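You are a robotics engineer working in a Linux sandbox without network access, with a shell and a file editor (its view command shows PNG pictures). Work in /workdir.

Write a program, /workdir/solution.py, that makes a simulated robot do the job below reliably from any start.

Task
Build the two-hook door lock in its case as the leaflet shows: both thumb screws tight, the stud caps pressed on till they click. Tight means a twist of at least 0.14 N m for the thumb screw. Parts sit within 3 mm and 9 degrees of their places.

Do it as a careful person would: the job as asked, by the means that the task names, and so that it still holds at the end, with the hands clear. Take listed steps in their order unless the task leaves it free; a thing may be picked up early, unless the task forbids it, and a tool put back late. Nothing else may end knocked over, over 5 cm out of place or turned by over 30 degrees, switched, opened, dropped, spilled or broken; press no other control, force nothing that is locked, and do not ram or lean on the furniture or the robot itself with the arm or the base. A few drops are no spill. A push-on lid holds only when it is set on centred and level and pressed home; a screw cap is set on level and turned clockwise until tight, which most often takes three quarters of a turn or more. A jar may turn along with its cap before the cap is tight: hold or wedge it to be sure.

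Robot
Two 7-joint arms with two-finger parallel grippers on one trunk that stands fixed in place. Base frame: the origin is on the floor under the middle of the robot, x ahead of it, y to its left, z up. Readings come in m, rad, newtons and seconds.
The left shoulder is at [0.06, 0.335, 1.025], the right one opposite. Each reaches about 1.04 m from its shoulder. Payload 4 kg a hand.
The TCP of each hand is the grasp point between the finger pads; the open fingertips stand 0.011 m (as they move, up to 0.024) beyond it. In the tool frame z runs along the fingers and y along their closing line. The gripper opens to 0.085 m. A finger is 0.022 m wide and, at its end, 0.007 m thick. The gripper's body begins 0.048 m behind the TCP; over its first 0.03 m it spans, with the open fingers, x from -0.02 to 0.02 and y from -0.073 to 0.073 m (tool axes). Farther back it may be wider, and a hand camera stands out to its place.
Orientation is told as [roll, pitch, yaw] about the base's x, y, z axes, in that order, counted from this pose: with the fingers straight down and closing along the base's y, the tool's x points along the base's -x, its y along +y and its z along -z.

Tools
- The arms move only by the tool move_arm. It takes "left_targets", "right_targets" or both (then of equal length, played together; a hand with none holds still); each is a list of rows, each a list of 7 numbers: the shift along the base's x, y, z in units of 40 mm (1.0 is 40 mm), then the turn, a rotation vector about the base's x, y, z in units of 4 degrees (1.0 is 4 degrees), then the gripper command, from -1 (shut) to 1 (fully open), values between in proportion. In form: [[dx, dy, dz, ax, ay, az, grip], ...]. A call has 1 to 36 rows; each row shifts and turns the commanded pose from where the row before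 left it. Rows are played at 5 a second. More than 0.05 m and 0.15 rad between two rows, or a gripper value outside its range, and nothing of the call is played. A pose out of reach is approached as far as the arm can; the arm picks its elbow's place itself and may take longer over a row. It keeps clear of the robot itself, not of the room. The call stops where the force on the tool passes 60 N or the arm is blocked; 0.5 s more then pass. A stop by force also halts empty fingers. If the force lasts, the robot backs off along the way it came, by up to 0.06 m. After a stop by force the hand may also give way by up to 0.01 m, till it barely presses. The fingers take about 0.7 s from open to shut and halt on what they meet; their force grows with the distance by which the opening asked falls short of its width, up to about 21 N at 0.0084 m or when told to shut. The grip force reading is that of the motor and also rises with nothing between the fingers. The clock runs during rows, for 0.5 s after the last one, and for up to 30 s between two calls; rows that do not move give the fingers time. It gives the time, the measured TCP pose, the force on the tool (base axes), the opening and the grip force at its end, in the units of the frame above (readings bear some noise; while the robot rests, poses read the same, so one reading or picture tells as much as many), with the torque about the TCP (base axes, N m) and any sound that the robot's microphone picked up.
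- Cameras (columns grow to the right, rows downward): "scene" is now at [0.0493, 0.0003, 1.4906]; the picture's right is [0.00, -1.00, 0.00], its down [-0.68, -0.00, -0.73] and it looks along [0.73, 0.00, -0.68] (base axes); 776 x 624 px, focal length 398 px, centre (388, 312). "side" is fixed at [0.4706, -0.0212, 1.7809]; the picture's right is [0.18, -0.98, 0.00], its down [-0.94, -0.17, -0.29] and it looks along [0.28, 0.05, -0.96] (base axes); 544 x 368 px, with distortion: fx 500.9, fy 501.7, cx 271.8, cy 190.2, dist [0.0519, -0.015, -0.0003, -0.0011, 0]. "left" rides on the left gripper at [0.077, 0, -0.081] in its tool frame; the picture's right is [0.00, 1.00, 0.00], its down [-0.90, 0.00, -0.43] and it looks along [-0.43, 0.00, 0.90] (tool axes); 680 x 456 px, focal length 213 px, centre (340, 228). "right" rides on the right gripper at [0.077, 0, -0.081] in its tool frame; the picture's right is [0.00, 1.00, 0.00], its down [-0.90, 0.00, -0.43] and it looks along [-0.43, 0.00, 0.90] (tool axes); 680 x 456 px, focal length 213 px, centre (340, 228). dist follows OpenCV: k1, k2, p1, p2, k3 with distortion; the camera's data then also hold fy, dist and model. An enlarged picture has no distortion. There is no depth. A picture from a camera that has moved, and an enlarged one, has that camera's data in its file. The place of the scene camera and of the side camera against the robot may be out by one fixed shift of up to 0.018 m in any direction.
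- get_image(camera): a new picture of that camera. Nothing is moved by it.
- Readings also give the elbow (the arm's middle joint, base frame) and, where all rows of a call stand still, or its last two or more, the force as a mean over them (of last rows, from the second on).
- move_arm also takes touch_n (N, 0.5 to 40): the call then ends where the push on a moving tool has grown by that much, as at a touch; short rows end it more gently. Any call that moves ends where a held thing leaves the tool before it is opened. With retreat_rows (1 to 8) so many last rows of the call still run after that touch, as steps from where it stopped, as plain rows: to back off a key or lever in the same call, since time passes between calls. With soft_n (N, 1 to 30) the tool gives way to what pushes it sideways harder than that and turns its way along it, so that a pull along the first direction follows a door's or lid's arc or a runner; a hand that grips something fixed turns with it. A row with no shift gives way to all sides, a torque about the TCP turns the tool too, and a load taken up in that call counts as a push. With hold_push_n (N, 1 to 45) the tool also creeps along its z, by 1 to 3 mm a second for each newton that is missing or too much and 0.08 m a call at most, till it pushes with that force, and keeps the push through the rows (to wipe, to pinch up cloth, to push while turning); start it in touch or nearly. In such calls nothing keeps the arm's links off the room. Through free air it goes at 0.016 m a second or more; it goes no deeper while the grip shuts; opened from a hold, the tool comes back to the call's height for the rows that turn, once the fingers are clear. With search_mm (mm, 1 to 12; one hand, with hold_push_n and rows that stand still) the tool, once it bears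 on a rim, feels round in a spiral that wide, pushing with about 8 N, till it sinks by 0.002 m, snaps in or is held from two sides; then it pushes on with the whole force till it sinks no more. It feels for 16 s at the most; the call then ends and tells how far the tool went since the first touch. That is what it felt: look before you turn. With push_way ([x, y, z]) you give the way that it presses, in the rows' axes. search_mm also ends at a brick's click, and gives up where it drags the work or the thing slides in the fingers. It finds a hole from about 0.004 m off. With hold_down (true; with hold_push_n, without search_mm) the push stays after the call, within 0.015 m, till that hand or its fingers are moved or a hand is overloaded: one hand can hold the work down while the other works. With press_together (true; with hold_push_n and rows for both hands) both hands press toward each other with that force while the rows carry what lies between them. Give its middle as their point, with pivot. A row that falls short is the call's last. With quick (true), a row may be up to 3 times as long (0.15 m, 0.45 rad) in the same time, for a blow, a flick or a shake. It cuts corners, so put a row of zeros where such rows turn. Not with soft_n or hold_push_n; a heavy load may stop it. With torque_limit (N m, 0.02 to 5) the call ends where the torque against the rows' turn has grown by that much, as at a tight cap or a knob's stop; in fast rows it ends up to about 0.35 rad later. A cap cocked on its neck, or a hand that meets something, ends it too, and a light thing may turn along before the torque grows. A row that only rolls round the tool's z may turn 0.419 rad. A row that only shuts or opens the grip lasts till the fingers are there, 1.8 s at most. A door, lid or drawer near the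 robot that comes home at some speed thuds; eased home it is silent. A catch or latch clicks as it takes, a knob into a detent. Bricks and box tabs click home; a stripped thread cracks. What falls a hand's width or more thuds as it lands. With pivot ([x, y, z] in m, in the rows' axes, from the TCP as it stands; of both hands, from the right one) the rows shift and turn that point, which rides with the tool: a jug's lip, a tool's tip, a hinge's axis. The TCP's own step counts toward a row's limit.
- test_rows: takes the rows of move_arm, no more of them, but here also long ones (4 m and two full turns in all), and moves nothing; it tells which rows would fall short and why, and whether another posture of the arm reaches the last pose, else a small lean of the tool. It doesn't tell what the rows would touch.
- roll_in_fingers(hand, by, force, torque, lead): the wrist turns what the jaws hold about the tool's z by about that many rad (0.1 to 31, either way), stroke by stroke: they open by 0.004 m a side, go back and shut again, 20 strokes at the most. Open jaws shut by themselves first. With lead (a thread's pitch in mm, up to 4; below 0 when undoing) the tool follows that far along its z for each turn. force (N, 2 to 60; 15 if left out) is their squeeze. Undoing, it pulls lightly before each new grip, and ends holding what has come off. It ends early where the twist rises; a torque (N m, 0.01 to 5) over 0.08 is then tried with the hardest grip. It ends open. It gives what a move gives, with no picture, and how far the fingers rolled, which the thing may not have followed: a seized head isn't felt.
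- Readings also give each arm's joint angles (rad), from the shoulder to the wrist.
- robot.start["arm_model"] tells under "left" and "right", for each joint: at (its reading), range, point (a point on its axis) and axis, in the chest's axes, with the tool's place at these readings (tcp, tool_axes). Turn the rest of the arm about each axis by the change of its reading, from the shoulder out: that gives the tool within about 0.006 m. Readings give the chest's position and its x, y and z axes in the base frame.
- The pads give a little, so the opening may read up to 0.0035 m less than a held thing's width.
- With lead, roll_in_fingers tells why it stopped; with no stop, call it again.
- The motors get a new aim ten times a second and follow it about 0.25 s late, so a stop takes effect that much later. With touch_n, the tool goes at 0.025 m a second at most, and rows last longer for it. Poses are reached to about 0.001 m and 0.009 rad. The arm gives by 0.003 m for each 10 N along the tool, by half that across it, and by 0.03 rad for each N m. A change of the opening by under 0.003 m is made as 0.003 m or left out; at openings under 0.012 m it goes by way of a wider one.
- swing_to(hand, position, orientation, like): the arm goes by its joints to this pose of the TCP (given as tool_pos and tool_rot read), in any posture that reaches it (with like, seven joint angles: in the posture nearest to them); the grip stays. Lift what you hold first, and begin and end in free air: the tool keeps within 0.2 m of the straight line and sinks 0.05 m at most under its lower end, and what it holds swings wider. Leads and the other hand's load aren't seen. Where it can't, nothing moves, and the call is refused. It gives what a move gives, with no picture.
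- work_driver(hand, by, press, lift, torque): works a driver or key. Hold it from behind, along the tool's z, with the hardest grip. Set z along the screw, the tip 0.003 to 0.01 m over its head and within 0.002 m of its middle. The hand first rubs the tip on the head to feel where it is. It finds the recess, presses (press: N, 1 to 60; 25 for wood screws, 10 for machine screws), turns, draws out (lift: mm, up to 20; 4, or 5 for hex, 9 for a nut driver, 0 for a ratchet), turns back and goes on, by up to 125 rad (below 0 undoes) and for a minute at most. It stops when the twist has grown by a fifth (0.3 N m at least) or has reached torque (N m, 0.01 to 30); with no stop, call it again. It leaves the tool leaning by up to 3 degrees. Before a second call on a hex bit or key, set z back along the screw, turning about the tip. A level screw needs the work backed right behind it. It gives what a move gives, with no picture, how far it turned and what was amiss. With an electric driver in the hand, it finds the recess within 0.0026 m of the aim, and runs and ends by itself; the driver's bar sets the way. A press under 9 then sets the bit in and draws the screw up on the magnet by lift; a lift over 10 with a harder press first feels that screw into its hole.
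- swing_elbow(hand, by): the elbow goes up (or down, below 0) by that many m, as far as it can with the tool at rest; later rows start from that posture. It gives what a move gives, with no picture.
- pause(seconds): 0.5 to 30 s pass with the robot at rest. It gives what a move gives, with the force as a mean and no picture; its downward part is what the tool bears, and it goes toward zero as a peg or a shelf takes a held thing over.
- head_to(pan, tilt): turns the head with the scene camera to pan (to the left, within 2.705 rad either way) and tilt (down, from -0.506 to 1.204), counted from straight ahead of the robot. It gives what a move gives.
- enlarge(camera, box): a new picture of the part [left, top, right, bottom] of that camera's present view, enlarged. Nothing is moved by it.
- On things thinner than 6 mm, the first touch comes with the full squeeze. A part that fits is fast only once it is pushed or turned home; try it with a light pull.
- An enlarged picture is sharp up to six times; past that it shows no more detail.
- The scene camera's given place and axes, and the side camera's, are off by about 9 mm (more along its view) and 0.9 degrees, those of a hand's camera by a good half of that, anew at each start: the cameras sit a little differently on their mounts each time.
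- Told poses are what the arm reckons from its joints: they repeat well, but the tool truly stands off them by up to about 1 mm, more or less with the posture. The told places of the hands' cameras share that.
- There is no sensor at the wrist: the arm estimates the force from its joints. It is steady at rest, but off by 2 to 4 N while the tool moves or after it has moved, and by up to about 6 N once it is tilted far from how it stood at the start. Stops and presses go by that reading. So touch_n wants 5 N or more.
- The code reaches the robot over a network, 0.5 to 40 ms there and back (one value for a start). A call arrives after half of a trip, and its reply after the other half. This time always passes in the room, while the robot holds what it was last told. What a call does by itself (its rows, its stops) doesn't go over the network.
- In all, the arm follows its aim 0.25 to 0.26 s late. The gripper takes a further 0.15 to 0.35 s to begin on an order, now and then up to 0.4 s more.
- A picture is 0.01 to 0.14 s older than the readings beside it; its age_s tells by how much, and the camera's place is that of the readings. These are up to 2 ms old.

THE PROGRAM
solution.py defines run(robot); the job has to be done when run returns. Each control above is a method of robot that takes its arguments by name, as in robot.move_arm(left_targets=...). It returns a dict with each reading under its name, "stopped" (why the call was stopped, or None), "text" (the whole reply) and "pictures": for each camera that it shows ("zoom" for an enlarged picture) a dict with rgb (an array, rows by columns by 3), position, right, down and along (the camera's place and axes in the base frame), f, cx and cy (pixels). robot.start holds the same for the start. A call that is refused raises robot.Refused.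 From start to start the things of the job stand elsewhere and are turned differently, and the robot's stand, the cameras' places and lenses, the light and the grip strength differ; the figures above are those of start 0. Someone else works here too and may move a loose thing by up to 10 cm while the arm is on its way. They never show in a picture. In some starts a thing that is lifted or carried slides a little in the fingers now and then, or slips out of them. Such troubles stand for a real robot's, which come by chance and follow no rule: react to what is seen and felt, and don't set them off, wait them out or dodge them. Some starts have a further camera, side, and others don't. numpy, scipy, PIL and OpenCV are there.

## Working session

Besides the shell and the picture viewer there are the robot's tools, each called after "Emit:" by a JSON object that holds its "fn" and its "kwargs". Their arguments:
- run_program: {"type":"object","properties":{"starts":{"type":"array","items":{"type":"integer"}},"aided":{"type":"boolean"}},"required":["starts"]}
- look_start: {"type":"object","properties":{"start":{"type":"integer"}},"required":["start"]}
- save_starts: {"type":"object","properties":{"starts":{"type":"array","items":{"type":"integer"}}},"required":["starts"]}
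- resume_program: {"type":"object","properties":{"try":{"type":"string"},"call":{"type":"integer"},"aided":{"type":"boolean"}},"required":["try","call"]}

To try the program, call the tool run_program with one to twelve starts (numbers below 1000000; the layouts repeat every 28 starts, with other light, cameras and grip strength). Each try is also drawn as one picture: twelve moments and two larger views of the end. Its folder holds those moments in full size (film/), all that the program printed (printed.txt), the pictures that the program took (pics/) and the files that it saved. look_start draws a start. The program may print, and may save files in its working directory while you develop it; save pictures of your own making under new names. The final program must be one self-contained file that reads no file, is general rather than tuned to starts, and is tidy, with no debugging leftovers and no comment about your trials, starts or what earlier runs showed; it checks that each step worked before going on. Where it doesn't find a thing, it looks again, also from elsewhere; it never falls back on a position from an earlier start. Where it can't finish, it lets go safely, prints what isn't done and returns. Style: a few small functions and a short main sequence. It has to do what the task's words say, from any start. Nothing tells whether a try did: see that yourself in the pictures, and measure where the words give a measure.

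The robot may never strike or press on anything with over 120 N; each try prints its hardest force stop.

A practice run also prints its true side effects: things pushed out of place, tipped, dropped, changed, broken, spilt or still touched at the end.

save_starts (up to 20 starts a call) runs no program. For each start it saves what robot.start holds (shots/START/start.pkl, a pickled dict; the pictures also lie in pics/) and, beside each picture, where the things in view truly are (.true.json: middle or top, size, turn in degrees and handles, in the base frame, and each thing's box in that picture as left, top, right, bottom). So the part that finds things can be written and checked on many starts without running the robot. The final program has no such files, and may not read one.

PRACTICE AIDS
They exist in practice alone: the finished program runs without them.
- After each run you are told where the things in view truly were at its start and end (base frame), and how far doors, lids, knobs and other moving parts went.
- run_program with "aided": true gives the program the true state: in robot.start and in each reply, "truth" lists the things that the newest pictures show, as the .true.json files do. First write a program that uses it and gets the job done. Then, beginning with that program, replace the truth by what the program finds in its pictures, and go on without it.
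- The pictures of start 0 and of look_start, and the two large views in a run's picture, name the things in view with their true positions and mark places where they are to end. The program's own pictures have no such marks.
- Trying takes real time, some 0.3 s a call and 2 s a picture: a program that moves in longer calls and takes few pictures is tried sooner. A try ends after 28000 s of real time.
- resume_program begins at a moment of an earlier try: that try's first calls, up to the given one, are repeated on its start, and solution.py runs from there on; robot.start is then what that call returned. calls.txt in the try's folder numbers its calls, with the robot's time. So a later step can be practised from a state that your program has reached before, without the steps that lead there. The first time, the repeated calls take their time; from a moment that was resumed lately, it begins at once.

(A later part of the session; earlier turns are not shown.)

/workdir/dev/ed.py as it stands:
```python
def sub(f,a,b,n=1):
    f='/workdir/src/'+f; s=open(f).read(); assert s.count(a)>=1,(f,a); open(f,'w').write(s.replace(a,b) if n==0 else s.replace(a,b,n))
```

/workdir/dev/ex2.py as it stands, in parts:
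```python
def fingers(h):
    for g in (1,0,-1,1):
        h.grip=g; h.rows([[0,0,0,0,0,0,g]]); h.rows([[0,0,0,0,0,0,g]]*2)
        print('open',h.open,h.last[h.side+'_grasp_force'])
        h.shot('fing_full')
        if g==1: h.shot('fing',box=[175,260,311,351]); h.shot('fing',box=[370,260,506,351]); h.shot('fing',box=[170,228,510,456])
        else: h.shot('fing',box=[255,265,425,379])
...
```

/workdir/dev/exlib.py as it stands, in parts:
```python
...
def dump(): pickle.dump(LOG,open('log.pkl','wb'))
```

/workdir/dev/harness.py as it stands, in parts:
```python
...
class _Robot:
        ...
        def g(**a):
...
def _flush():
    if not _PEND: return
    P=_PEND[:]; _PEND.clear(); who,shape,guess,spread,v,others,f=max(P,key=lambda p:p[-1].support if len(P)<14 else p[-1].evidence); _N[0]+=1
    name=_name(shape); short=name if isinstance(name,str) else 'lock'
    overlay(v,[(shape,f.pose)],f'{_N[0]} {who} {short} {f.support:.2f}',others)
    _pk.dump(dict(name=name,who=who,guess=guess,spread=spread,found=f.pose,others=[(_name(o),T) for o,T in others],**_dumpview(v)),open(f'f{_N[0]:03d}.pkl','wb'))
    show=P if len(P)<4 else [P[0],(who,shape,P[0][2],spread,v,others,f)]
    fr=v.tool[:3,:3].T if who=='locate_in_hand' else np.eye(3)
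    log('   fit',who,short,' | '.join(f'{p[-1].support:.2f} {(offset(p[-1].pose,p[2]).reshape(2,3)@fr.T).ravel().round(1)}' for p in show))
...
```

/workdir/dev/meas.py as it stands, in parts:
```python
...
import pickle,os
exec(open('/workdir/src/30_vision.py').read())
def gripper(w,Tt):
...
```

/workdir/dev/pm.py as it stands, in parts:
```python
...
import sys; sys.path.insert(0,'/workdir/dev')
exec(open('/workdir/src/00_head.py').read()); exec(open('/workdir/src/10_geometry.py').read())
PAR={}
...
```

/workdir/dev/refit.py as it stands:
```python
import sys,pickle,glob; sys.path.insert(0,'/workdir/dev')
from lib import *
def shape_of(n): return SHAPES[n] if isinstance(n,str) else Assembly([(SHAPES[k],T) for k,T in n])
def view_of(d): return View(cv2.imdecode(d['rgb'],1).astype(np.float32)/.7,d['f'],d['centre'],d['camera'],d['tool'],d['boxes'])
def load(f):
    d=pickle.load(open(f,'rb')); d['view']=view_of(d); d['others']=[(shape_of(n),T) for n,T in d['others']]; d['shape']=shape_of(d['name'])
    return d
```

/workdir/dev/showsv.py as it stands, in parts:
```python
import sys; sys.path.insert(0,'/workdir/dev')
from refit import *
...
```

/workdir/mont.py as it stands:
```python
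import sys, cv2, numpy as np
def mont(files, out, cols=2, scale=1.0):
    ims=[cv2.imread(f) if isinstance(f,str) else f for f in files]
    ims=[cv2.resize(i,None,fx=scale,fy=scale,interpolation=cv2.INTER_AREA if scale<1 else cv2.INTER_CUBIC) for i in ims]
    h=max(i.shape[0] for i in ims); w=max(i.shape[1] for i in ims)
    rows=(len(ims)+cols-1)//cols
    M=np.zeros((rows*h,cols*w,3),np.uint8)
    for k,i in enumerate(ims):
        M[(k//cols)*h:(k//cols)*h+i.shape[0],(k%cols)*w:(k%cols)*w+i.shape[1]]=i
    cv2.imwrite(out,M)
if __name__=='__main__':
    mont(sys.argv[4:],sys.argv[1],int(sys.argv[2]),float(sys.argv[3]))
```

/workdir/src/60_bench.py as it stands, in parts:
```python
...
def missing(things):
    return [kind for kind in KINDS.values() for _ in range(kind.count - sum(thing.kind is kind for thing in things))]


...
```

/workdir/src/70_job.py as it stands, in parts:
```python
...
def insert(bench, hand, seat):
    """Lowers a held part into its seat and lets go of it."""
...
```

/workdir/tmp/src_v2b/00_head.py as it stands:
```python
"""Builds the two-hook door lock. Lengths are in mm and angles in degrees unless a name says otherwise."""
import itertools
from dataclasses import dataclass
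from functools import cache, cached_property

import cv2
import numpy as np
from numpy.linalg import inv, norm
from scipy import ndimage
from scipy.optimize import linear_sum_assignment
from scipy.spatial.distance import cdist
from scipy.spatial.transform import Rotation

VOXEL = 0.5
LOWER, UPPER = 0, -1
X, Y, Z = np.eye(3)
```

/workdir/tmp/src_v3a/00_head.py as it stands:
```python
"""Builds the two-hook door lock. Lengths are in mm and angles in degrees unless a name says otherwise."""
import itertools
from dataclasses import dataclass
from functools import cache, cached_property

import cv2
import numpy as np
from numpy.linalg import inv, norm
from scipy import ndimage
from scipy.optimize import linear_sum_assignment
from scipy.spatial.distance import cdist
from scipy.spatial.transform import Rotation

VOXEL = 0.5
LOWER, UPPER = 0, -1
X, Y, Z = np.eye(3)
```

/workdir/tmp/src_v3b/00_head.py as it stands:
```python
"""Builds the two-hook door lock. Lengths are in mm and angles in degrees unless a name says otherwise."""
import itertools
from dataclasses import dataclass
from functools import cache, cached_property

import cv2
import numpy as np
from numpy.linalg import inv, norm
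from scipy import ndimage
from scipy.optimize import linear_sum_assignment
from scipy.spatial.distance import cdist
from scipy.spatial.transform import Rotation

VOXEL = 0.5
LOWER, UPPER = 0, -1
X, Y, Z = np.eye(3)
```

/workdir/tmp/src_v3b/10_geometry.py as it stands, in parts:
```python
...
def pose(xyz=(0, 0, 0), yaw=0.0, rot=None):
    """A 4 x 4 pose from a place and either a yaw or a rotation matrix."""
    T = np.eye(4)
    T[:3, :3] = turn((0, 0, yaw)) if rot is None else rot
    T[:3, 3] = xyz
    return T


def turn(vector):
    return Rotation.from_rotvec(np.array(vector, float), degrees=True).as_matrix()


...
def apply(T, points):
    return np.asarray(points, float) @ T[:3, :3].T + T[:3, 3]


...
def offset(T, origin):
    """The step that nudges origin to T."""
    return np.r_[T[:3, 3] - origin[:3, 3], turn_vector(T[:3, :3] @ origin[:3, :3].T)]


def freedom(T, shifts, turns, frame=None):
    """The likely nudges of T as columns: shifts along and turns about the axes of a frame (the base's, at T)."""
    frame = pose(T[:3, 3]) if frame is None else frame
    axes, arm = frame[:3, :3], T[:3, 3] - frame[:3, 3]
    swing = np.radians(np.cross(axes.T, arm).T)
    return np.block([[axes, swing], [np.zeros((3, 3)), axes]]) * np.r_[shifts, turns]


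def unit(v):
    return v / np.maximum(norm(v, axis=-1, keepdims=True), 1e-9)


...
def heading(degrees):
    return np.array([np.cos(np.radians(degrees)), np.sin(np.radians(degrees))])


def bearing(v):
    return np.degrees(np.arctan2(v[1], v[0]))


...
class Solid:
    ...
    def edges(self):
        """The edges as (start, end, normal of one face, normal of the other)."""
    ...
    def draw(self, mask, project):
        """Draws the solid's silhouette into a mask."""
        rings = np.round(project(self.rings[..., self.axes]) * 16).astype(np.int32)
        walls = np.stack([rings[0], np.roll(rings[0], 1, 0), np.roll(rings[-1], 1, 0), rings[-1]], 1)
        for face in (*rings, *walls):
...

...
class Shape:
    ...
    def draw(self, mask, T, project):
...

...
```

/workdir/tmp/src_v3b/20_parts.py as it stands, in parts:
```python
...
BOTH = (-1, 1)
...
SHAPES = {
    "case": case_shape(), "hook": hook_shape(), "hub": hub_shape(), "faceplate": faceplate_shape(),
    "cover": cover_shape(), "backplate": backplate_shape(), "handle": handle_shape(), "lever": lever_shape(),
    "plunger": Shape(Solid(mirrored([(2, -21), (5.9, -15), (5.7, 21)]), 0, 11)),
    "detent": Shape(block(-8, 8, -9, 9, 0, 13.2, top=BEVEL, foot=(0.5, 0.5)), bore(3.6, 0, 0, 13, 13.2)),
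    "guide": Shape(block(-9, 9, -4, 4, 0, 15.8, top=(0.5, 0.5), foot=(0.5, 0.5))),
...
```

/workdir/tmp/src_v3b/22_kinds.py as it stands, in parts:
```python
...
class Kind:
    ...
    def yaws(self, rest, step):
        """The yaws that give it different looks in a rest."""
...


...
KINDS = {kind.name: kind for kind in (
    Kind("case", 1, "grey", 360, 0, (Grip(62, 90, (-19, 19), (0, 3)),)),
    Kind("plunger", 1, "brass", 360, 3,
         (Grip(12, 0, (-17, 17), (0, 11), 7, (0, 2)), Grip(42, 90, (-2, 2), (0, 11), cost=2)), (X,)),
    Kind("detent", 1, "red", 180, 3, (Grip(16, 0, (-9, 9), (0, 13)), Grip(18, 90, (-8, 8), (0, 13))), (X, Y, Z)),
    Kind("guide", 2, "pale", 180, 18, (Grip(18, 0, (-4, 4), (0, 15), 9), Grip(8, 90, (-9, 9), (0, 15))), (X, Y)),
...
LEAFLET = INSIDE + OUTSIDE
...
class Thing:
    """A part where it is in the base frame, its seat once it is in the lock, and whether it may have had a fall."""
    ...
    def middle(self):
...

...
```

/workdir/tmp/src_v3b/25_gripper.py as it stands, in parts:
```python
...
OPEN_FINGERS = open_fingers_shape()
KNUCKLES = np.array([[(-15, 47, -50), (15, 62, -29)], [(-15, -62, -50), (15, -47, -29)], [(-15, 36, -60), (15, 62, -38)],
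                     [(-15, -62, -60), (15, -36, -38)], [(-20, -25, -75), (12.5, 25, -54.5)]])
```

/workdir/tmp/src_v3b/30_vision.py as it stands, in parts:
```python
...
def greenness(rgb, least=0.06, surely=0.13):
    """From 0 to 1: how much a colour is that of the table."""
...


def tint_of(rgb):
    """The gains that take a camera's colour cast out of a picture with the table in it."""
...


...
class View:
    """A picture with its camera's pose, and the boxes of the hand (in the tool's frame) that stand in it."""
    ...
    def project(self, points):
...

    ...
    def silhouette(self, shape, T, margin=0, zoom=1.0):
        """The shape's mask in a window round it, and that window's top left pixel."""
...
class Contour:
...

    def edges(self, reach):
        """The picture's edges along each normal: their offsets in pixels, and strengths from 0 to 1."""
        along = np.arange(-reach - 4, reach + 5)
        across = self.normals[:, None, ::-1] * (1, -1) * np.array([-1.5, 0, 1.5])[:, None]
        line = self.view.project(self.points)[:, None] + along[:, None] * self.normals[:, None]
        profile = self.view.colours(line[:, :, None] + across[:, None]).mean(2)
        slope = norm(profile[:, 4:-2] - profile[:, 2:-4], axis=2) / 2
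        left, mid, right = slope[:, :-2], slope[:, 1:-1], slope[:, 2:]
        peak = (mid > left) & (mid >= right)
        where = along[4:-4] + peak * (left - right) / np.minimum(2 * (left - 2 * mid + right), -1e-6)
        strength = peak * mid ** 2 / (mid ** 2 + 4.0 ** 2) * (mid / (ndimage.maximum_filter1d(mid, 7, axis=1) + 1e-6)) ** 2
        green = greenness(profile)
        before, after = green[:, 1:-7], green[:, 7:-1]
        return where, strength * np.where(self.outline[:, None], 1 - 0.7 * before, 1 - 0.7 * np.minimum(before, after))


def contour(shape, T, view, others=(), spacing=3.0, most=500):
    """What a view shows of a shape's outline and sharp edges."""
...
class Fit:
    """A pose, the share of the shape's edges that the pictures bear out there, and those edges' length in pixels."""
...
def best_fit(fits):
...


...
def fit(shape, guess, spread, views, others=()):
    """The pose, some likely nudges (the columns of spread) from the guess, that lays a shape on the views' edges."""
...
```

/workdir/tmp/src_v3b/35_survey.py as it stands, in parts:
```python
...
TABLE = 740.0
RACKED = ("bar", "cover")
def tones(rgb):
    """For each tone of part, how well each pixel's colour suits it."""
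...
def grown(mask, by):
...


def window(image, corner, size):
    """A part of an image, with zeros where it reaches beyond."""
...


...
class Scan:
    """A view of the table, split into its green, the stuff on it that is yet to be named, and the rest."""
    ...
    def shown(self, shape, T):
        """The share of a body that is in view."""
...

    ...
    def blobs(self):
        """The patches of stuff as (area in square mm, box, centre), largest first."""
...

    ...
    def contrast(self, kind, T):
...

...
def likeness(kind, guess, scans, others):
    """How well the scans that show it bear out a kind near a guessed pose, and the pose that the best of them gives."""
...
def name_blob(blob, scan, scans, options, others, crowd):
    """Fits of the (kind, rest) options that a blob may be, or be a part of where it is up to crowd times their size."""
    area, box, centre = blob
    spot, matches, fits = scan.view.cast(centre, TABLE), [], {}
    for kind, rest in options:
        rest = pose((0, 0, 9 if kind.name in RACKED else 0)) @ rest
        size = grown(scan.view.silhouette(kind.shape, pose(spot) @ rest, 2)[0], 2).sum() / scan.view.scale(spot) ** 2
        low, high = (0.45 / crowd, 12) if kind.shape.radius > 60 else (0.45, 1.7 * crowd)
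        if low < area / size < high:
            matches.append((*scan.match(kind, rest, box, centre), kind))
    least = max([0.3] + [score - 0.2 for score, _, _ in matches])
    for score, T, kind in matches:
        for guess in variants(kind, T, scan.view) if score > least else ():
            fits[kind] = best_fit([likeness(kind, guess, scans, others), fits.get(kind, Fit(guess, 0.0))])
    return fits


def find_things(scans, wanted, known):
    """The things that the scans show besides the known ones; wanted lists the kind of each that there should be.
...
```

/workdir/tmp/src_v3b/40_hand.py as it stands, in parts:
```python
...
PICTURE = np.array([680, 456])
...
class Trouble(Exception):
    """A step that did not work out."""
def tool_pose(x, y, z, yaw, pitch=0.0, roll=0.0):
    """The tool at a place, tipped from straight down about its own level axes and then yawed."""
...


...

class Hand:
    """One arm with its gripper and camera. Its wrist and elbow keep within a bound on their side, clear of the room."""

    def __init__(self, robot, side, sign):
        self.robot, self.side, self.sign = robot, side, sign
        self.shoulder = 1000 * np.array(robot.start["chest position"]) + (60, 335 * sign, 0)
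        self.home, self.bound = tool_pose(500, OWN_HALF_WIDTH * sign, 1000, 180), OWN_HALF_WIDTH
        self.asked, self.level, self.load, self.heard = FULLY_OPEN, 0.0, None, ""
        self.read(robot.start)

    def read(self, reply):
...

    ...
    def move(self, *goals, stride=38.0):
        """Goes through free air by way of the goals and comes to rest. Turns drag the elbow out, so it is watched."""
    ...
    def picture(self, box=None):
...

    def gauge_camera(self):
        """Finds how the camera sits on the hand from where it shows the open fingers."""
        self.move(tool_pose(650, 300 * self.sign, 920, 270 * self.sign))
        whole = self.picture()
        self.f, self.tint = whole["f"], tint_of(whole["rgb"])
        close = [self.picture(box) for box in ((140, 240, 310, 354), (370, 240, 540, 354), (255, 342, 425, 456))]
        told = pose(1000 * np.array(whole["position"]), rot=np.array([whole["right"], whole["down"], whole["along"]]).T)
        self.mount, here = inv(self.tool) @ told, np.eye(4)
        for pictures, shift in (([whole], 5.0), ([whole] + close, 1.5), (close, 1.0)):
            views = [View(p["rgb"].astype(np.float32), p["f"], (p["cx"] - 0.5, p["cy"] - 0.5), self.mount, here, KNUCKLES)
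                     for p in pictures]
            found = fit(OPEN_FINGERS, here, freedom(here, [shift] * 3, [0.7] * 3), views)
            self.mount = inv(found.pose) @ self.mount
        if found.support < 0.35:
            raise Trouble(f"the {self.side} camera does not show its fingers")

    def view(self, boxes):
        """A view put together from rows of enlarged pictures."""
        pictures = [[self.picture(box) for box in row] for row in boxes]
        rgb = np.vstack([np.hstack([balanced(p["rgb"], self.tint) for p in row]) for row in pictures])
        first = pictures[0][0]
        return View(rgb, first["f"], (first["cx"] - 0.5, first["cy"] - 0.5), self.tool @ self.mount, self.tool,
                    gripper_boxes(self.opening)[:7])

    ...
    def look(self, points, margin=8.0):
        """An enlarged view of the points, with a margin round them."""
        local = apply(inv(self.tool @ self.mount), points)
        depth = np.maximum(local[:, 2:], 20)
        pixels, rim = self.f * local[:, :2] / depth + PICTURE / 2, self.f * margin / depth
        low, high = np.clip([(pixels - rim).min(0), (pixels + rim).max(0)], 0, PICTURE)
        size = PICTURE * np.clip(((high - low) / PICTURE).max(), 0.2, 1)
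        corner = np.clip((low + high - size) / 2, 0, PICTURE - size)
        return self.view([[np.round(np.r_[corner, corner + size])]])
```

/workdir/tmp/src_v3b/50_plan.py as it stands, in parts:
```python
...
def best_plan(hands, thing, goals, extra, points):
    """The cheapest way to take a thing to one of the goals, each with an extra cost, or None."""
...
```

```bash
cd /workdir && cp -r src tmp/src_v31 && cat dev/ed.py && cat > tmp/e1.py <<'E'
import sys; sys.path.insert(0,'dev')
from ed import sub
s=open('src/40_hand.py').read()
a=s.index('    def gauge_camera(self):'); b=s.index('    def view(self, boxes):')
s=s[:a]+'''    def box_round(self, points, margin):
        """The part of the picture that shows some points in the tool's frame, with a margin round them."""
        local = apply(inv(self.mount), points)
        depth = np.maximum(local[:, 2:], 20)
        pixels, rim = self.f * local[:, :2] / depth + PICTURE / 2, self.f * margin / depth
        low, high = np.clip([(pixels - rim).min(0), (pixels + rim).max(0)], 0, PICTURE)
        size = PICTURE * np.clip(((high - low) / PICTURE).max(), 0.2, 1)
        corner = np.clip((low + high - size) / 2, 0, PICTURE - size)
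        return np.round(np.r_[corner, corner + size])

    def gauge_camera(self):
        """Finds how the camera sits on the hand from where it shows the open fingers."""
        self.move(tool_pose(650, 300 * self.sign, 920, 270 * self.sign))
        whole = self.picture()
        self.f, self.tint = whole["f"], tint_of(whole["rgb"])
        axes = np.array([whole["right"], whole["down"], whole["along"]]).T
        told = inv(self.tool) @ pose(1000 * np.array(whole["position"]), rot=axes)
        self.mount = best_fit(fit_mount(told @ pose(along * Z), [whole], 4.5) for along in range(-24, 25, 6)).pose
        close = [self.picture(self.box_round(OPEN_FINGERS.solids[k].edges()[:, 0], 3)) for k in (0, 2, 4)]
        found = fit_mount(fit_mount(self.mount, [whole] + close, 1.5).pose, close, 1.0)
        self.mount = found.pose
        if found.support < 0.35:
            raise Trouble(f"the {self.side} camera does not show its fingers")

'''+s[b:]
a=s.index('        local = apply(inv(self.tool @ self.mount), points)')
s=s[:a]+'''        return self.view([[self.box_round(apply(inv(self.tool), points), margin)]])
'''
s=s.replace('''class Hand:
''','''def fit_mount(mount, pictures, shift):
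    """The pose of a hand's camera in the tool's frame, about a shift from a guess, going by pictures of the open fingers."""
    here = np.eye(4)
    views = [View(p["rgb"].astype(np.float32), p["f"], (p["cx"] - 0.5, p["cy"] - 0.5), mount, here, KNUCKLES) for p in pictures]
    found = fit(OPEN_FINGERS, here, freedom(here, [shift] * 3, [0.6] * 3), views)
    return Fit(inv(found.pose) @ mount, found.support)


class Hand:
''')
open('src/40_hand.py','w').write(s)
E
python tmp/e1.py; cat > dev/t_g1.py <<'E'
import sys,re; sys.path.insert(0,'/workdir/dev')
from lib import *
nom=np.eye(4); nom[:3,:3]=np.array([[0,1,0],[-.9025,0,-.4307],[-.4307,0,.9025]]).T; nom[:3,3]=(77,0,-81)
def pic(f):
    p=json.load(open(f[:-3]+'json')); p['rgb']=cv2.imread(f)[:,:,::-1]; return p
np.set_printoptions(precision=1)
for d in sorted(glob.glob('runs/02[23]_start*')+glob.glob('runs/015_start*')):
    fs=sorted(glob.glob(d+'/pics/*.png'))
    for side in ('left','right'):
        w=[f for f in fs if f.endswith(side+'.png') and '/000_' not in f]
        if not w: continue
        k=fs.index(w[0]); whole=pic(w[0]); close=[pic(f) for f in fs[k+1:k+4]]
        t=time.time(); fits=[fit_mount(nom@pose(a*Z),[whole],4.5) for a in range(-24,25,6)]; m=best_fit(fits).pose
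        f=fit_mount(fit_mount(m,[whole]+close,1.5).pose,close,1.0); g=fit_mount(fit_mount(m,close[:2],1.5).pose,close[:2],1.0)
        print(d[5:],side,''.join(str(min(9,int(10*x.support))) for x in fits),f'{f.support:.2f}',offset(inv(nom)@f.pose,np.eye(4)),'nopalm',offset(inv(nom)@g.pose,inv(nom)@f.pose),f'{time.time()-t:.0f}s')
E
python dev/t_g1.py
```

```text
def sub(f,a,b,n=1):
    f='/workdir/src/'+f; s=open(f).read(); assert s.count(a)>=1,(f,a); open(f,'w').write(s.replace(a,b) if n==0 else s.replace(a,b,n))
015_start1 left 111676642 0.81 [ 0.1  2.3  1.8  0.4  0.1 -0.5] nopalm [-0.1 -0.1  0.1 -0.1  0.  -0. ] 1s
015_start1 right 111774322 0.83 [ 6.  -4.1 -4.8  0.2  0.3 -0. ] nopalm [ 0.3 -0.   0.  -0.  -0.1  0.1] 1s
015_start2 left 000288888 0.91 [ 4.3 -0.3  9.7  0.4  0.4 -0. ] nopalm [ 0.2 -0.5  0.3 -0.3 -0.1  0. ] 1s
015_start2 right 666533222 0.84 [ -3.6   1.7 -12.2  -0.4  -0.4   0.7] nopalm [-0.1  0.6 -0.2  0.3  0.  -0. ] 1s
015_start6 left 113877753 0.87 [ 4.9 -4.5  1.5  0.3 -0.1 -0.2] nopalm [ 0.2 -0.4  0.3 -0.2 -0.1  0. ] 1s
015_start6 right 067655322 0.82 [-0.1  0.5 -8.9  0.3 -0.5 -0.3] nopalm [ 0.   0.4 -0.2  0.2 -0.  -0. ] 1s
015_start8 left 332676642 0.87 [-3.   1.5  1.7 -0.  -0.6 -0.3] nopalm [-0.2 -0.2  0.1 -0.1  0.1 -0. ] 1s
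015_start8 right 011666664 0.84 [ 1.4  2.7  5.3 -0.1  0.8 -0.3] nopalm [ 0.1 -0.1  0.  -0.1 -0.1  0. ] 1s
022_start14 left 122776622 0.82 [ 0.9 -6.9 -2.3  0.2 -0.  -0.2] nopalm [ 0.  -0.4  0.2 -0.2 -0.  -0. ] 1s
022_start14 right 000015655 0.68 [ 5.6 -5.3 10.6 -0.  -0.2 -0.1] nopalm [-0. -0.  0. -0.  0. -0.] 1s
022_start15 left 000788753 0.86 [-3.1 -2.5  3.   0.4  0.4  0. ] nopalm [-0.1 -0.4  0.2 -0.3  0.1 -0. ] 1s
022_start15 right 055655322 0.76 [-0.3  1.6 -5.2  0.1 -0.6 -0.5] nopalm [ 0.1  0.4 -0.2  0.2 -0.   0. ] 1s
022_start16 left 167664222 0.88 [ 0.7  1.  -9.1 -0.4  0.4 -0.2] nopalm [ 0.   0.2 -0.1  0.1  0.   0. ] 1s
022_start16 right 045544411 0.69 [ 1.6  2.5 -3.2 -0.1 -0.8 -0.1] nopalm [ 0.1  0.2 -0.1  0.1 -0.   0. ] 1s
022_start17 left 112676642 0.90 [ 1.3  2.7  0.8  0.4 -0.7 -0.8] nopalm [ 0. -0.  0. -0. -0.  0.] 1s
022_start17 right 666653222 0.89 [ -1.3   3.3 -13.1  -0.7   0.5  -0.7] nopalm [-0.  0. -0. -0.  0.  0.] 1s
023_start18 left 000107865 0.96 [ 1.4 -7.5 13.5 -0.1 -0.2  0.2] nopalm [-0.  0. -0.  0.  0. -0.] 1s
023_start19 left 227777732 0.92 [ 2.6  2.1  0.2 -0.1  0.1 -0.4] nopalm [ 0.1 -0.1  0.  -0.  -0.   0. ] 1s
023_start19 right 111454432 0.64 [-4.3  1.6  2.5 -0.  -0.3  0.5] nopalm [-0.2 -0.   0.  -0.   0.1 -0. ] 1s
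023_start20 left 117776322 0.87 [ 2.8 -2.8 -3.2 -0.2  0.1 -0.3] nopalm [ 0.1 -0.2  0.1 -0.1 -0.   0. ] 1s
023_start20 right 006555322 0.84 [-3.5  2.9 -2.6  0.2 -0.4 -0.4] nopalm [-0.1  0.3 -0.1  0.2  0.  -0. ] 1s
023_start21 left 111676644 0.91 [-1.3  3.4  4.1 -0.2 -0.   0. ] nopalm [-0.1 -0.1  0.1 -0.1  0.  -0. ] 1s
023_start21 right 003887733 0.88 [ 4.1 -7.  -0.3  0.6  0.5 -0.4] nopalm [ 0.2 -0.3  0.2 -0.2 -0.1  0. ] 1s
```

```bash
cd /workdir && cat > tmp/e2.py <<'E'
import sys; sys.path.insert(0,'dev')
from ed import sub
sub('35_survey.py','(0.45 / crowd, 12) if','(0.45 / crowd ** 2, 12) if')
E
python tmp/e2.py; cat > dev/t_sv2.py <<'E'
import sys; sys.path.insert(0,'/workdir/dev')
from refit import *
ALL=[k for k in KINDS.values() for _ in range(k.count)]
for f in sys.argv[1:]:
    d=pickle.load(open(f,'rb')); t0=time.time(); scans=[Scan(view_of(v)) for v in d['views']]; things=find_things(scans,ALL,[])
    print(f,f'{time.time()-t0:.0f}s',len(things),[k.name for k in missing(things)],[(t.kind.name,t.pose[:3,3].round(),round(bearing(t.pose[:,0]))) for t in things if t.kind.name in('rack','bar','cover')])
E
python dev/t_sv2.py runs/023_start20/s0055.pkl runs/023_start20/s0085.pkl runs/023_start20/s0107.pkl
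```

```text
runs/023_start20/s0055.pkl 15s 22 [] [('cover', array([768., 213., 749.]), -85), ('bar', array([706., 178., 750.]), 95), ('rack', array([758., 183., 740.]), 94)]
runs/023_start20/s0085.pkl 16s 20 ['screw', 'rack'] [('cover', array([767., 213., 750.]), -85), ('bar', array([707., 176., 748.]), 94)]
runs/023_start20/s0107.pkl 12s 21 ['rack'] [('cover', array([767., 214., 750.]), -85), ('bar', array([706., 178., 750.]), 94)]
```

```bash
cd /workdir && cat > tmp/t1.py <<'E'
import sys; sys.path.insert(0,'/workdir/dev')
from refit import *
ALL=[k for k in KINDS.values() for _ in range(k.count)]
_m=Scan.match
def m(s,kind,rest,box,centre):
    r=_m(s,kind,rest,box,centre)
    if kind.name=='rack': print('match',box,round(r[0],2),r[1][:3,3].round() if r[1] is not None else None,round(bearing(r[1][:,0])) if r[1] is not None else None)
    return r
Scan.match=m
for f in sys.argv[1:]:
    d=pickle.load(open(f,'rb')); scans=[Scan(view_of(v)) for v in d['views']]; things=find_things(scans,ALL,[])
    others=[t.body for t in things if t.kind.name in RACKED]
    T=pose((758,183,740),94)
    print('true',likeness(KINDS['rack'],T,scans,others).support,[(round(s.shown(SHAPES['rack'],T),2),round(s.contrast(KINDS['rack'],T),2),round(fit(SHAPES['rack'],T,freedom(T,(2,2,0),(0,0,2)),[s.view],others).support,2)) for s in scans if s.shown(SHAPES['rack'],T)>.3])
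    print([[round(b[0]) for b in s.blobs()] for s in scans])
E
python tmp/t1.py runs/023_start20/s0107.pkl | tail -22
```

```text
match [609 417  38  48] 0.24 [759. 183. 740.] 95
match [754 247  29  47] 0.27 [752. 180. 740.] 95
match [596 261  29  47] 0.26 [750. 180. 740.] 95
match [799 807  18  29] 0.1 [472. 101. 740.] 90
match [1165  413   42   49] 0.29 [759. 182. 740.] 95
match [1017  425   38   48] 0.28 [759. 180. 740.] 95
match [1179  257   42   48] 0.29 [751. 182. 740.] 95
match [1088  102   20  128] 0.11 [854. 187. 740.] 95
match [1025  270   36   48] 0.29 [754. 179. 740.] 95
match [1164  486   36   13] 0.24 [760. 180. 740.] 95
match [480 812 116  31] 0.08 [ 427. -116.  740.] 0
match [1279  628   32  141] 0.09 [ 622. -553.  740.] 95
match [125 412  46  48] 0.19 [766.  94. 740.] 95
match [ 90 259  45  45] 0.19 [752. 185. 740.] 95
match [143 484  36  15] 0.18 [753. 139. 740.] 5
match [  1 495  38  17] 0.17 [750. 180. 740.] 95
match [1010  726  120   61] 0.08 [ 557. -643.  740.] 90
match [279 109  17 117] 0.1 [ 920. -208.  740.] 0
match [872 807  40  20] 0.09 [ 426. -507.  740.] 0
match [909 638  11  57] 0.09 [ 598. -641.  740.] 90
true 0.6090091881488894 [(np.float64(1.0), np.float32(0.44), np.float64(0.69)), (np.float64(1.0), np.float32(0.36), np.float64(0.69)), (np.float64(0.68), np.float32(0.4), np.float64(0.79))]
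[[480, 466, 414, 401, 171, 130, 128], [668, 590, 590, 566, 526, 157, 146], [1587, 1220, 655, 556, 183, 170], [1736, 456, 221, 219]]
```

```bash
cd /workdir && cat > tmp/e2.py <<'E'
import sys; sys.path.insert(0,'dev')
from ed import sub
sub('35_survey.py','least = max([0.3] + ','least = max([0.3 if crowd == 1 else 0.2] + ')
E
python tmp/e2.py; python dev/t_sv2.py runs/023_start20/s0085.pkl runs/023_start20/s0107.pkl & python dev/t_sv2.py runs/022_start1[4567]/s005*.pkl runs/023_start{19,21}/s0055.pkl | cut -c1-200; wait; cat dev/exp4.py; cat build.sh
```

```text
runs/023_start20/s0085.pkl 29s 21 ['screw'] [('cover', array([767., 213., 750.]), -85), ('bar', array([707., 176., 748.]), 94), ('rack', array([757., 182., 740.]), 94)]
runs/023_start20/s0107.pkl 23s 22 [] [('cover', array([767., 214., 750.]), -85), ('bar', array([706., 178., 750.]), 94), ('rack', array([758., 181., 740.]), 94)]
runs/022_start14/s0055.pkl 31s 22 [] [('bar', array([700., 205., 750.]), 90), ('cover', array([777., 205., 750.]), -90), ('rack', array([750., 206., 740.]), 90)]
runs/022_start15/s0055.pkl 29s 22 [] [('cover', array([738., 281., 751.]), -115), ('bar', array([668., 313., 750.]), 65), ('rack', array([715., 291., 740.]), 65)]
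runs/022_start16/s0056.pkl 10s 22 [] [('cover', array([767., 297., 748.]), -98), ('bar', array([649., 227., 749.]), 92), ('rack', array([701., 230., 740.]), 92)]
runs/022_start17/s0055.pkl 12s 22 [] [('cover', array([783., 324., 749.]), -91), ('bar', array([705., 324., 750.]), 89), ('rack', array([757., 323., 740.]), 89)]
runs/023_start19/s0055.pkl 18s 22 [] [('cover', array([701., 350., 740.]), -13), ('bar', array([696., 194., 749.]), 100), ('rack', array([749., 203., 740.]), 99)]
runs/023_start21/s0055.pkl 12s 22 [] [('cover', array([770., 307., 751.]), -91), ('bar', array([679., 281., 749.]), 96), ('rack', array([730., 286., 740.]), 96)]
_DROPS={0:['screw','cap','handle','guide','spindle','cylinder','plunger'],
        1:['cylinder','screw','spindle','detent','cap','lever','handle'],
        2:['guide','handle','screw','cap','hook','spindle','hub'],
        3:['cap','detent','lever','cylinder','screw','guide','faceplate']}
_rng=np.random.default_rng(start_no())
def _truth(b,name,tag):
    key={'handle':'pull handle','spindle':'spindle','cap':'stud cap'}.get(name,name)
    for h in sorted(b.hands,key=lambda h:h.tool[2,3])[:1]:
        T=h.robot.get_image(camera=h.side).get('truth') or []; T=T.get('things',T) if isinstance(T,dict) else T
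        log('TRUTH',tag,[(np.round(np.array(t['centre'])*1e3).tolist(),t['yaw'],t['tilt']) for t in T if key in t['name'] and 'centre' in t])
def _drop(b,name):
    if _D.get('done')==name: return
    thing=min([t for t in named(b.loose,name) if t.upright],key=lambda t:t.middle[0])
    hand=b.pick(thing,[thing.pose],[0]).hand
    spots,c=clear_spots(b.table,thing.kind,thing.kind.rests[0],b.taken()); d=spots[:,:2,3]-hand.tool[:2,3]
    to=spots[np.argmin(c+norm(d,axis=1)/60+(np.abs(spots[:,0,3]-640)>70)*9+(norm(spots[:,:2,3]-hand.shoulder[:2],axis=1)>680)*9),:2,3]
    s=hand.stance(hand.tool); way=unit(np.array([0,_rng.choice([-1,1])])+_rng.normal(size=2)*.2)
    b.travel(hand,tool_pose(*(to-way*35),s[2]+15,s[3],*((25,0) if name in('handle',) else (s[4]+25,10))) @ pose() if name not in('handle','faceplate') else tool_pose(*(to-way*35),s[2]+15,s[3],0,28))
    hand.load=None; hand.asked=min(85,hand.opening+25); _D['done']=name
    hand.play([np.r_[way*14,0,0,0,0]]*4+[np.r_[0,0,20,0,0,0]]*2); _truth(b,name,'dropped')
    raise Trouble('staged drop')
_D={}
def _stand(b,name):
    _drop(b,name)
    if sum(t.kind.name==name for t in b.things)<KINDS[name].count: raise Trouble('not found')
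    for thing in [t for t in b.loose if t.fallen and t.kind.grips]:
        for _ in range(4):
            if thing.upright:
                b.locate(b.approach(thing,[thing.pose],[0],b.hands,45).hand,thing); _truth(b,thing.kind.name,'checked '+sp(thing.pose))
                if thing.upright: thing.fallen=False; break
            b.shift(thing,*b.stopovers(thing,pose((600,0,TABLE+30),90)))
def run(robot):
    global TRIES; TRIES=5; t=_tm.time()
    r=_Robot(robot); b=Bench(r)
    try:
        persist(b,get_ready); persist(b,Bench.survey)
        for name in _DROPS[start_no()%4]:
            if _T[0]<1500: log('RESULT',name,persist(b,_stand,name))
    except Exception: log(traceback.format_exc())
    log('END real',round(_tm.time()-t),'cpu',round(_tm.process_time()))
#!/bin/sh
# build.sh [extra dev files...] : joins src/*.py (and any dev additions) into solution.py
cd /workdir && python - "$@" <<'PY'
import glob,sys
open('solution.py','w').write('\n\n'.join(open(f).read().strip('\n')+'\n' for f in sorted(glob.glob('src/*.py'))+sys.argv[1:]))
PY
python -m py_compile solution.py
```

```bash
cd /workdir && python -c "import numpy,scipy,cv2;print(numpy.__version__,scipy.__version__,cv2.__version__)"; cat > src/37_search.py <<'E'
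# ---------------------------------------------------------------- finding a part that has fallen onto others

SEARCH_RADIUS = 100.0
NORMALS = heading(np.arange(16) * 22.5).T


def perches(kind, spot, points, cell):
    """Yields turns of a kind, each with the places near a spot where it could lie so on the table or on the points."""
    shape = kind.shape
    body = shape.skin - shape.centroid
    near, span = int(SEARCH_RADIUS / cell), int(norm(body, axis=1).max() / cell) + 1
    body -= 1.2 * unit(body)

    def topmost(points, half, floor):
        grid = np.full((2 * half + 3,) * 2, floor, np.float32)
        np.maximum.at(grid, tuple(np.clip(np.round(points[:, :2] / cell).astype(int) + half + 1, 0, 2 * half + 2).T), points[:, 2])
        return grid[1:-1, 1:-1]

    def heights(rot):
        depths = topmost(body @ rot.T * (1, 1, -1), span, -np.inf)
        under = np.isfinite(depths)
        return (reliefs[under] + depths[under][:, None, None]).max(0) + 1

    reliefs = sliding_window_view(topmost(points - (*spot, 0), near + span, TABLE), (2 * near + 1,) * 2)
    places = (np.stack(np.indices(reliefs.shape[2:]), -1) - near) * cell + spot
    for rest in kind.rests:
        steps = np.minimum(15, np.degrees(18 / np.ptp(body @ rest[:3, :3].T, axis=0)))
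        tilts = [turn((a * steps[1], b * steps[0], 0)) @ rest[:3, :3] for a in range(-3, 4) for b in range(-3, 4)]
        for yaw in kind.yaws(rest, 6 if shape.radius > 60 else 15):
            rots = turn((0, 0, yaw)) @ tilts
            levels = np.array([heights(rot) for rot in rots])
            for rot, level, stable in zip(rots, levels, levels < levels.min(0) + 0.7):
                if stable.any():
                    yield rot, np.c_[places[stable], level[stable]] - rot @ shape.centroid


class Clues:
    """The edges in a view that could be those of a kind, since the known bodies don't account for them."""

    def __init__(self, view, kind, known, spot, slack):
        self.view, self.kind, self.known = view, kind, known
        scale = view.scale(np.r_[spot, TABLE + 10])
        self.suits = tones(view.smooth)[kind.tone] * (1 - greenness(view.smooth))
        contours = [contour(*body, view, [other for other in known if other is not body], 2.0, 6000) for body in known]
        contours = [c for c in contours if len(c.points)]
        self.pixels = np.concatenate([view.project(c.points) for c in contours])
        self.claims = np.concatenate([c.spacing * c.weights * (c.borne() - 0.35) for c in contours])
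        normals, maps = np.concatenate([c.normals for c in contours]), []
        across, down = (cv2.Sobel(view.smooth, cv2.CV_32F, *way, scale=1 / 8) for way in ((1, 0), (0, 1)))
        whole = np.sum(across ** 2 + down ** 2, 2)
        for normal in NORMALS:
            slope = np.sum((normal[0] * across + normal[1] * down) ** 2, 2).astype(np.float32)
            crest = (slope > 0.92 * whole) & (slope >= np.maximum(*(window(slope, 1.3 * s * normal, view.size) for s in BOTH)))
            taken = np.zeros(slope.shape, bool)
            taken[tuple(np.round(self.pixels[np.abs(normals @ normal) > 0.85]).astype(int).T[::-1])] = True
            strength = crest * slope / (slope + 16) * window(self.suits, -scale * normal, view.size) * (1 - 0.8 * grown(taken, 3))
            nearby = cv2.dilate(strength.astype(np.float32), np.ones((2 * int(slack * scale) + 1,) * 2, np.uint8))
            maps.append(cv2.GaussianBlur(nearby, (0, 0), 0.7 * slack * scale))
        self.maps = np.array(maps)

    def rough(self, rot, places):
        """The evidence for the kind, so turned, at each of many places."""
        c = contour(self.kind.shape, pose(places.mean(0), rot=rot), self.view, most=60)
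        u, v = np.clip(self.view.project(c.points + (places - places.mean(0))[:, None]), 0, self.view.size - 1).astype(int).T
        return c.spacing * c.weights @ (self.maps[np.argmax(c.normals @ NORMALS.T, 1)[:, None], v, u] - 0.25)

    def gain(self, T):
        """How much better the view is explained with the kind at T, which hides some of the known edges."""
        c = contour(self.kind.shape, T, self.view, self.known)
        if len(c.points) < 12:
            return 0.0
        mask, corner = self.view.silhouette(self.kind.shape, T, margin=4)
        mask = window(grown(mask, 2).astype(np.uint8), -corner, self.view.size) > 0
        hidden = mask[tuple(np.round(self.pixels).astype(int).T[::-1])]
        return c.spacing * c.weights @ (c.borne() * np.mean(self.suits[mask]) ** 0.5 - 0.35) - self.claims[hidden].sum()


def search(kind, spot, views, things, seats):
    """The fit of a kind that lies in any way near a spot, or in one of its seats, among the known things; or None."""
    shape, cell = kind.shape, 2 + kind.shape.radius / 40
    things = [thing for thing in things if norm(thing.middle[:2] - spot) < 1.5 * SEARCH_RADIUS + shape.radius + thing.kind.shape.radius]
    known = [thing.body for thing in things]
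    clues, leads = [Clues(view, kind, known, spot, cell / 2) for view in views], []
    for rot, places in perches(kind, spot, np.concatenate([thing.skin for thing in things]), cell):
        scores = sum(clue.rough(rot, places) for clue in clues)
        leads += [(scores[k], pose(places[k], rot=rot)) for k in np.argsort(scores)[-3:]]
    guesses = list(seats)
    for _, T in sorted(leads, key=lambda lead: -lead[0]):
        if len(guesses) < 24 and all(norm(apply(T, shape.corners) - apply(other, shape.corners), axis=1).max() > 3 * cell for other in guesses):
            guesses.append(T)
    fits = []
    for T in guesses:
        for wide in (1.0, 0.4):
            turns = np.minimum(8, np.degrees(1.5 * cell / norm(shape.high - shape.middle - np.diag(shape.high - shape.middle), axis=1)))
            found = fit(shape, T, wide * freedom(T, [0.8 * cell] * 3, turns, T @ pose(shape.middle)), views, known)
            T = found.pose
        fits.append((sum(clue.gain(T) for clue in clues), found))
    return sorted(fits, key=lambda pair: -pair[0])
E
cat > tmp/e3.py <<'E'
import sys; sys.path.insert(0,'dev')
from ed import sub
sub('00_head.py','from numpy.linalg','from numpy.lib.stride_tricks import sliding_window_view\nfrom numpy.linalg')
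sub('30_vision.py','''    def edges(self, reach):''','''    def borne(self, blur=1.2):
        """From 0 to 1: how well the picture bears out each point."""
        where, strength = self.edges(4)
        return np.max(strength * np.exp(-where ** 2 / (2 * blur ** 2)), 1)

    def edges(self, reach):''')
E
python tmp/e3.py; cat > dev/t_se0.py <<'E'
import sys; sys.path.insert(0,'/workdir/dev')
from refit import *
d=pickle.load(open('runs/023_start20/s0422.pkl','rb')); views=[view_of(v) for v in d['views']][:3]
things=[Thing(**dict(t,kind=KINDS[t['kind']])) for t in d['state']['things']]
t=time.time(); r=search(KINDS['guide'],np.array([530,90.]),views,things,[]); print(time.time()-t)
for g,f in r[:8]: print(round(g),round(f.support,2),apply(f.pose,SHAPES['guide'].middle).round(1),f.pose[2,:3].round(2),round(bearing(f.pose[:,0])))
ims=[]
for v in views:
    c=v.project(apply(r[0][1].pose,SHAPES['guide'].middle)).astype(int); im=draw(v,[(SHAPES['guide'],r[0][1].pose)],r=6)
    ims.append(cv2.resize(window(im,c-70,(140,140)),None,fx=3,fy=3,interpolation=cv2.INTER_CUBIC))
cv2.imwrite('tmp/m.png',np.hstack(ims))
E
python dev/t_se0.py
```

```text
2.3.5 1.16.1 4.12.0
27.410382986068726
186 0.81 [539.   63.2 750.7] [-0.36 -0.93 -0.03] 2
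183 0.82 [539.4  64.  751.9] [-0.39 -0.74 -0.54] 1
180 0.8 [539.   63.1 750.7] [ 0.39 -0.92 -0.01] -178
176 0.79 [539.   63.1 750.7] [-0.45  0.89 -0.01] 1
176 0.79 [539.4  63.9 751.9] [-0.38  0.75  0.54] 1
175 0.77 [540.   63.3 753.5] [ 0.39 -0.8  -0.46] -177
175 0.74 [540.   63.3 753.5] [-0.38 -0.8   0.46] 2
169 0.76 [540.   63.3 753.5] [-0.4   0.8  -0.45] 3
```

View /workdir/tmp/m.png

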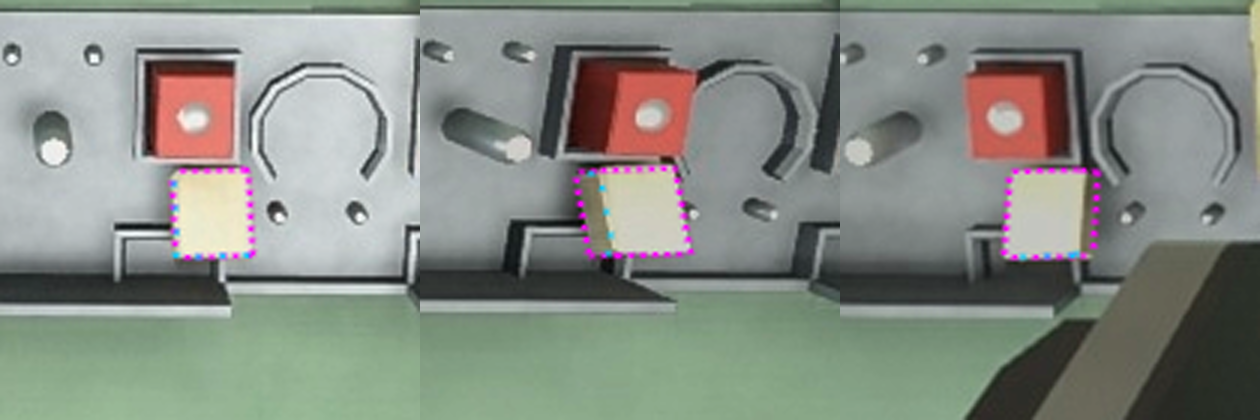

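```bash
cd /workdir && cat dev/mock.py | head -60; cat > dev/t_perch.py <<'E'
import sys; sys.path.insert(0,'/workdir/dev')
from refit import *
import lib
d=pickle.load(open('/workdir/runs/023_start19/ck_0107.pkl' if 0 else sorted(glob.glob('/workdir/runs/023_start19/ck_*.pkl'))[4],'rb'))
hands=[]
for x in d['hands']: h=Hand.__new__(Hand); h.__dict__.update(x); h.load=None; hands.append(h)
site=pose((590,20,TABLE),90); rng=np.random.default_rng(0)
def stage(k): return [Thing(KINDS['case'],site)]+[Thing(KINDS[n],site@pose((x,y,12 if n=='screw' and k>11 else z))) for n,x,y,z in LEAFLET[:k]]
def samples(kind,things,n):
    f=f'/workdir/tmp/perch_{kind.name}_{len(things)}.pkl'
    if not os.path.exists(f):
        out=[]
        for rot,places in perches(kind,site[:2,3],np.concatenate([t.skin for t in things]),2+kind.shape.radius/40):
            c=apply(inv(site),places+rot@kind.shape.centroid); low=places[:,2]+(kind.shape.edges[:,0]@rot[2]).min()
            keep=(np.abs(c[:,0])<105)&(np.abs(c[:,1])<29); up=max(rot[2]@r[2,:3] for r in kind.rests)
            out+=[(pose(p,rot=rot),cc[2],cc[0],cc[1]) for p,cc in zip(places[keep],c[keep]) if rng.random()<.05]
        # of some near-by poses the lowest one
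        xy=np.array([o[2:] for o in out]); z=np.array([o[1] for o in out]); S=[]
        for i in rng.choice(len(out),200):
            near=np.flatnonzero(norm(xy-xy[i],axis=1)<4); near=rng.choice(near,6); S.append(out[near[z[near].argmin()]][0])
        pickle.dump(S,open(f,'wb'))
    return pickle.load(open(f,'rb'))[:n]
if __name__=='__main__':
  for k,(name,*_) in enumerate(LEAFLET):
    if sys.argv[1:] and str(k) not in sys.argv[1:]: continue
    t0=time.time(); things=stage(k); kind=KINDS[name]; pts=np.concatenate([t.skin for t in things]); S=samples(kind,things,30); t1=time.time()
    P=[best_plan(hands,Thing(kind,T),[T],[0],pts) for T in S]
    print(k,name,f'{np.mean([p is not None for p in P]):.2f}','median cost',np.round(np.median([p.cost for p in P if p] or [0]),1),f'{t1-t0:.0f}s {time.time()-t1:.0f}s',flush=True)
E
(python dev/t_perch.py 0 2 4 6 8 10 12 14 16 > tmp/a.txt & python dev/t_perch.py 1 3 5 7 9 13 15 17 > tmp/b.txt; wait; sort -n tmp/a.txt tmp/b.txt)
```

```text
import sys; sys.path.insert(0,'/workdir/dev')
for f in sorted(__import__('glob').glob('/workdir/src/*.py')): exec(compile(open(f).read(),f,'exec'))
import pickle,time
np.set_printoptions(suppress=True,linewidth=200,precision=1)
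FOUND=pickle.load(open('/workdir/dev/found.pkl','rb')); MOUNT=pickle.load(open('/workdir/dev/mounts.pkl','rb'))
G={}
class Fake:
    class Refused(Exception): pass
    def __init__(s):
        s.T={'left':tool_pose(431,160,1064,0),'right':tool_pose(500,-200,1013,0)}; s.o={'left':85.2,'right':85.2}; s.t=0; s.start=s.reply(); s.start['chest position']=[0,0,1.025]; s.hits=set()
    def reply(s,**k):
        r=dict(stopped=None); r.update(k)
        for side,T in s.T.items():
            r[side+'_tool_pos']=T[:3,3]/1e3; r[side+'_tool_rot']=Rotation.from_matrix(T[:3,:3]@DOWN).as_euler('xyz'); r[side+'_opening']=s.o[side]/1e3; r[side+'_joint angles']=[0]*7; r[side+'_elbow']=[.3,0,1.3]
        return r
    def check(s,side):
        b=G['bench']; h=b.hands[side=='right']; T=s.T[side]
        if not b.table or T[2,3]>TABLE+330: return
        for name,p in [(t.kind.name,t.skin) for t in b.things if norm(t.middle[:2]-T[:2,3])<300]+[('leaflet',b.table.backdrop)]:
            q=apply(inv(T),p)
            for i,(lo,hi) in enumerate(gripper_boxes(s.o[side])):
                if np.all((q>lo+.3)&(q<hi-.3),1).any(): s.hits.add((name,i))
            if h.load and name!='leaflet':
                sh=h.load.thing.kind.shape; c=np.round((apply(inv(T@h.load.held),p)-sh.corner)/VOXEL).astype(int); c=c[np.all((c>=0)&(c<sh.core.shape),1)]
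                if len(c) and sh.core[c[:,0],c[:,1],c[:,2]].sum()>3: s.hits.add((name,h.load.thing.kind.name))
        if tip_height(T,s.o[side])<-.3: s.hits.add(('table',0))
    def move_arm(s,left_targets=None,right_targets=None,**k):
        side='left' if left_targets else 'right'; rows=left_targets or right_targets; assert len(rows)<=36
        for r in rows:
            st=np.array(r[:6])*ROW_UNITS; assert norm(st[:3])<=50 and norm(st[3:])<=8.6,st; assert -1<=r[6]<=1
            s.T[side]=nudge(s.T[side],st); s.o[side]=(r[6]+1)/2*85.2 or G['width']; s.t+=.2
            if CHECK and norm(st)>0: s.check(side)
        s.t+=.5
        return s.reply(**({'heard':'snap'} if k.get('hold_push_n',0)>25 else {}))
    def swing_to(s,hand,position,orientation,like):
        s.T[hand]=tool_pose(*np.array(position)*1e3,np.degrees(orientation[2])); s.t+=5; return s.reply()
    def roll_in_fingers(s,hand,**k): s.o[hand]=29.6; return s.reply(stopped='rose to the torque asked for')
def fit(shape,guess,spread,views,others=()): return Fit(guess,.8,100)
Hand.look=lambda *a:None
credit=lambda s,f,v:f.evidence
def gauge(h): h.mount=MOUNT[0,h.side]
Hand.gauge_camera=gauge
_feel=Hand.feel
def feel(h,down,stride=2.):
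    who=sys._getframe(1).f_code.co_name
    _feel(h,down-{'reach_down':6*(stride==2),'set_down':5,'insert':4,'click_on':4}[who],stride); return stride==2
Hand.feel=feel
def survey(b,afresh=False):
    if b.table: return
    th,top,leaf=FOUND[G['k']]; b.things=[Thing(KINDS[n],T) for n,T in th]; b.table=Table.__new__(Table); b.table.top,b.table.backdrop=top.copy(),leaf
    for h in b.hands: h.bound=max(OWN_HALF_WIDTH,b.table.half_width(h.sign)-60)
Bench.survey=survey
_grip=Bench.grip
def grip(b,t,p):
    G['width']=p.hold.grip.width; s=p.hand.stance(t.pose@p.tool); G['out'].append(f"{t.kind.name[:4]}:{p.hand.side[0]}{p.hold.grip.width:g}/{s[4]:.0f}/{p.cost:.0f}"); _grip(b,t,p)
Bench.grip=grip
_sd=Bench.set_down
def sd(b,h,spot): G['out'][-1]+='>TABLE'+('' if spot[2,2]>.99 else '(lying)'); _sd(b,h,spot)
Bench.set_down=sd
_bi=Bench.__init__
0 plunger 0.83 median cost 4.8 2s 1s
1 detent 0.93 median cost 3.4 2s 2s
2 guide 0.73 median cost 3.5 1s 2s
3 guide 0.80 median cost 4.7 1s 2s
4 hub 0.87 median cost 4.7 1s 1s
5 hook 0.93 median cost 3.1 1s 1s
6 hook 0.97 median cost 3.4 1s 1s
7 bar 0.93 median cost 4.2 1s 1s
8 faceplate 1.00 median cost 8.6 3s 0s
9 cover 1.00 median cost 2.4 3s 0s
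10 screw 0.97 median cost 2.2 3s 1s
12 backplate 0.93 median cost 3.2 3s 0s
13 spindle 0.87 median cost 3.2 1s 1s
14 lever 1.00 median cost 4.8 2s 1s
15 cylinder 0.97 median cost 2.3 1s 1s
16 handle 1.00 median cost 14.4 3s 1s
17 cap 0.90 median cost 3.2 1s 3s
```

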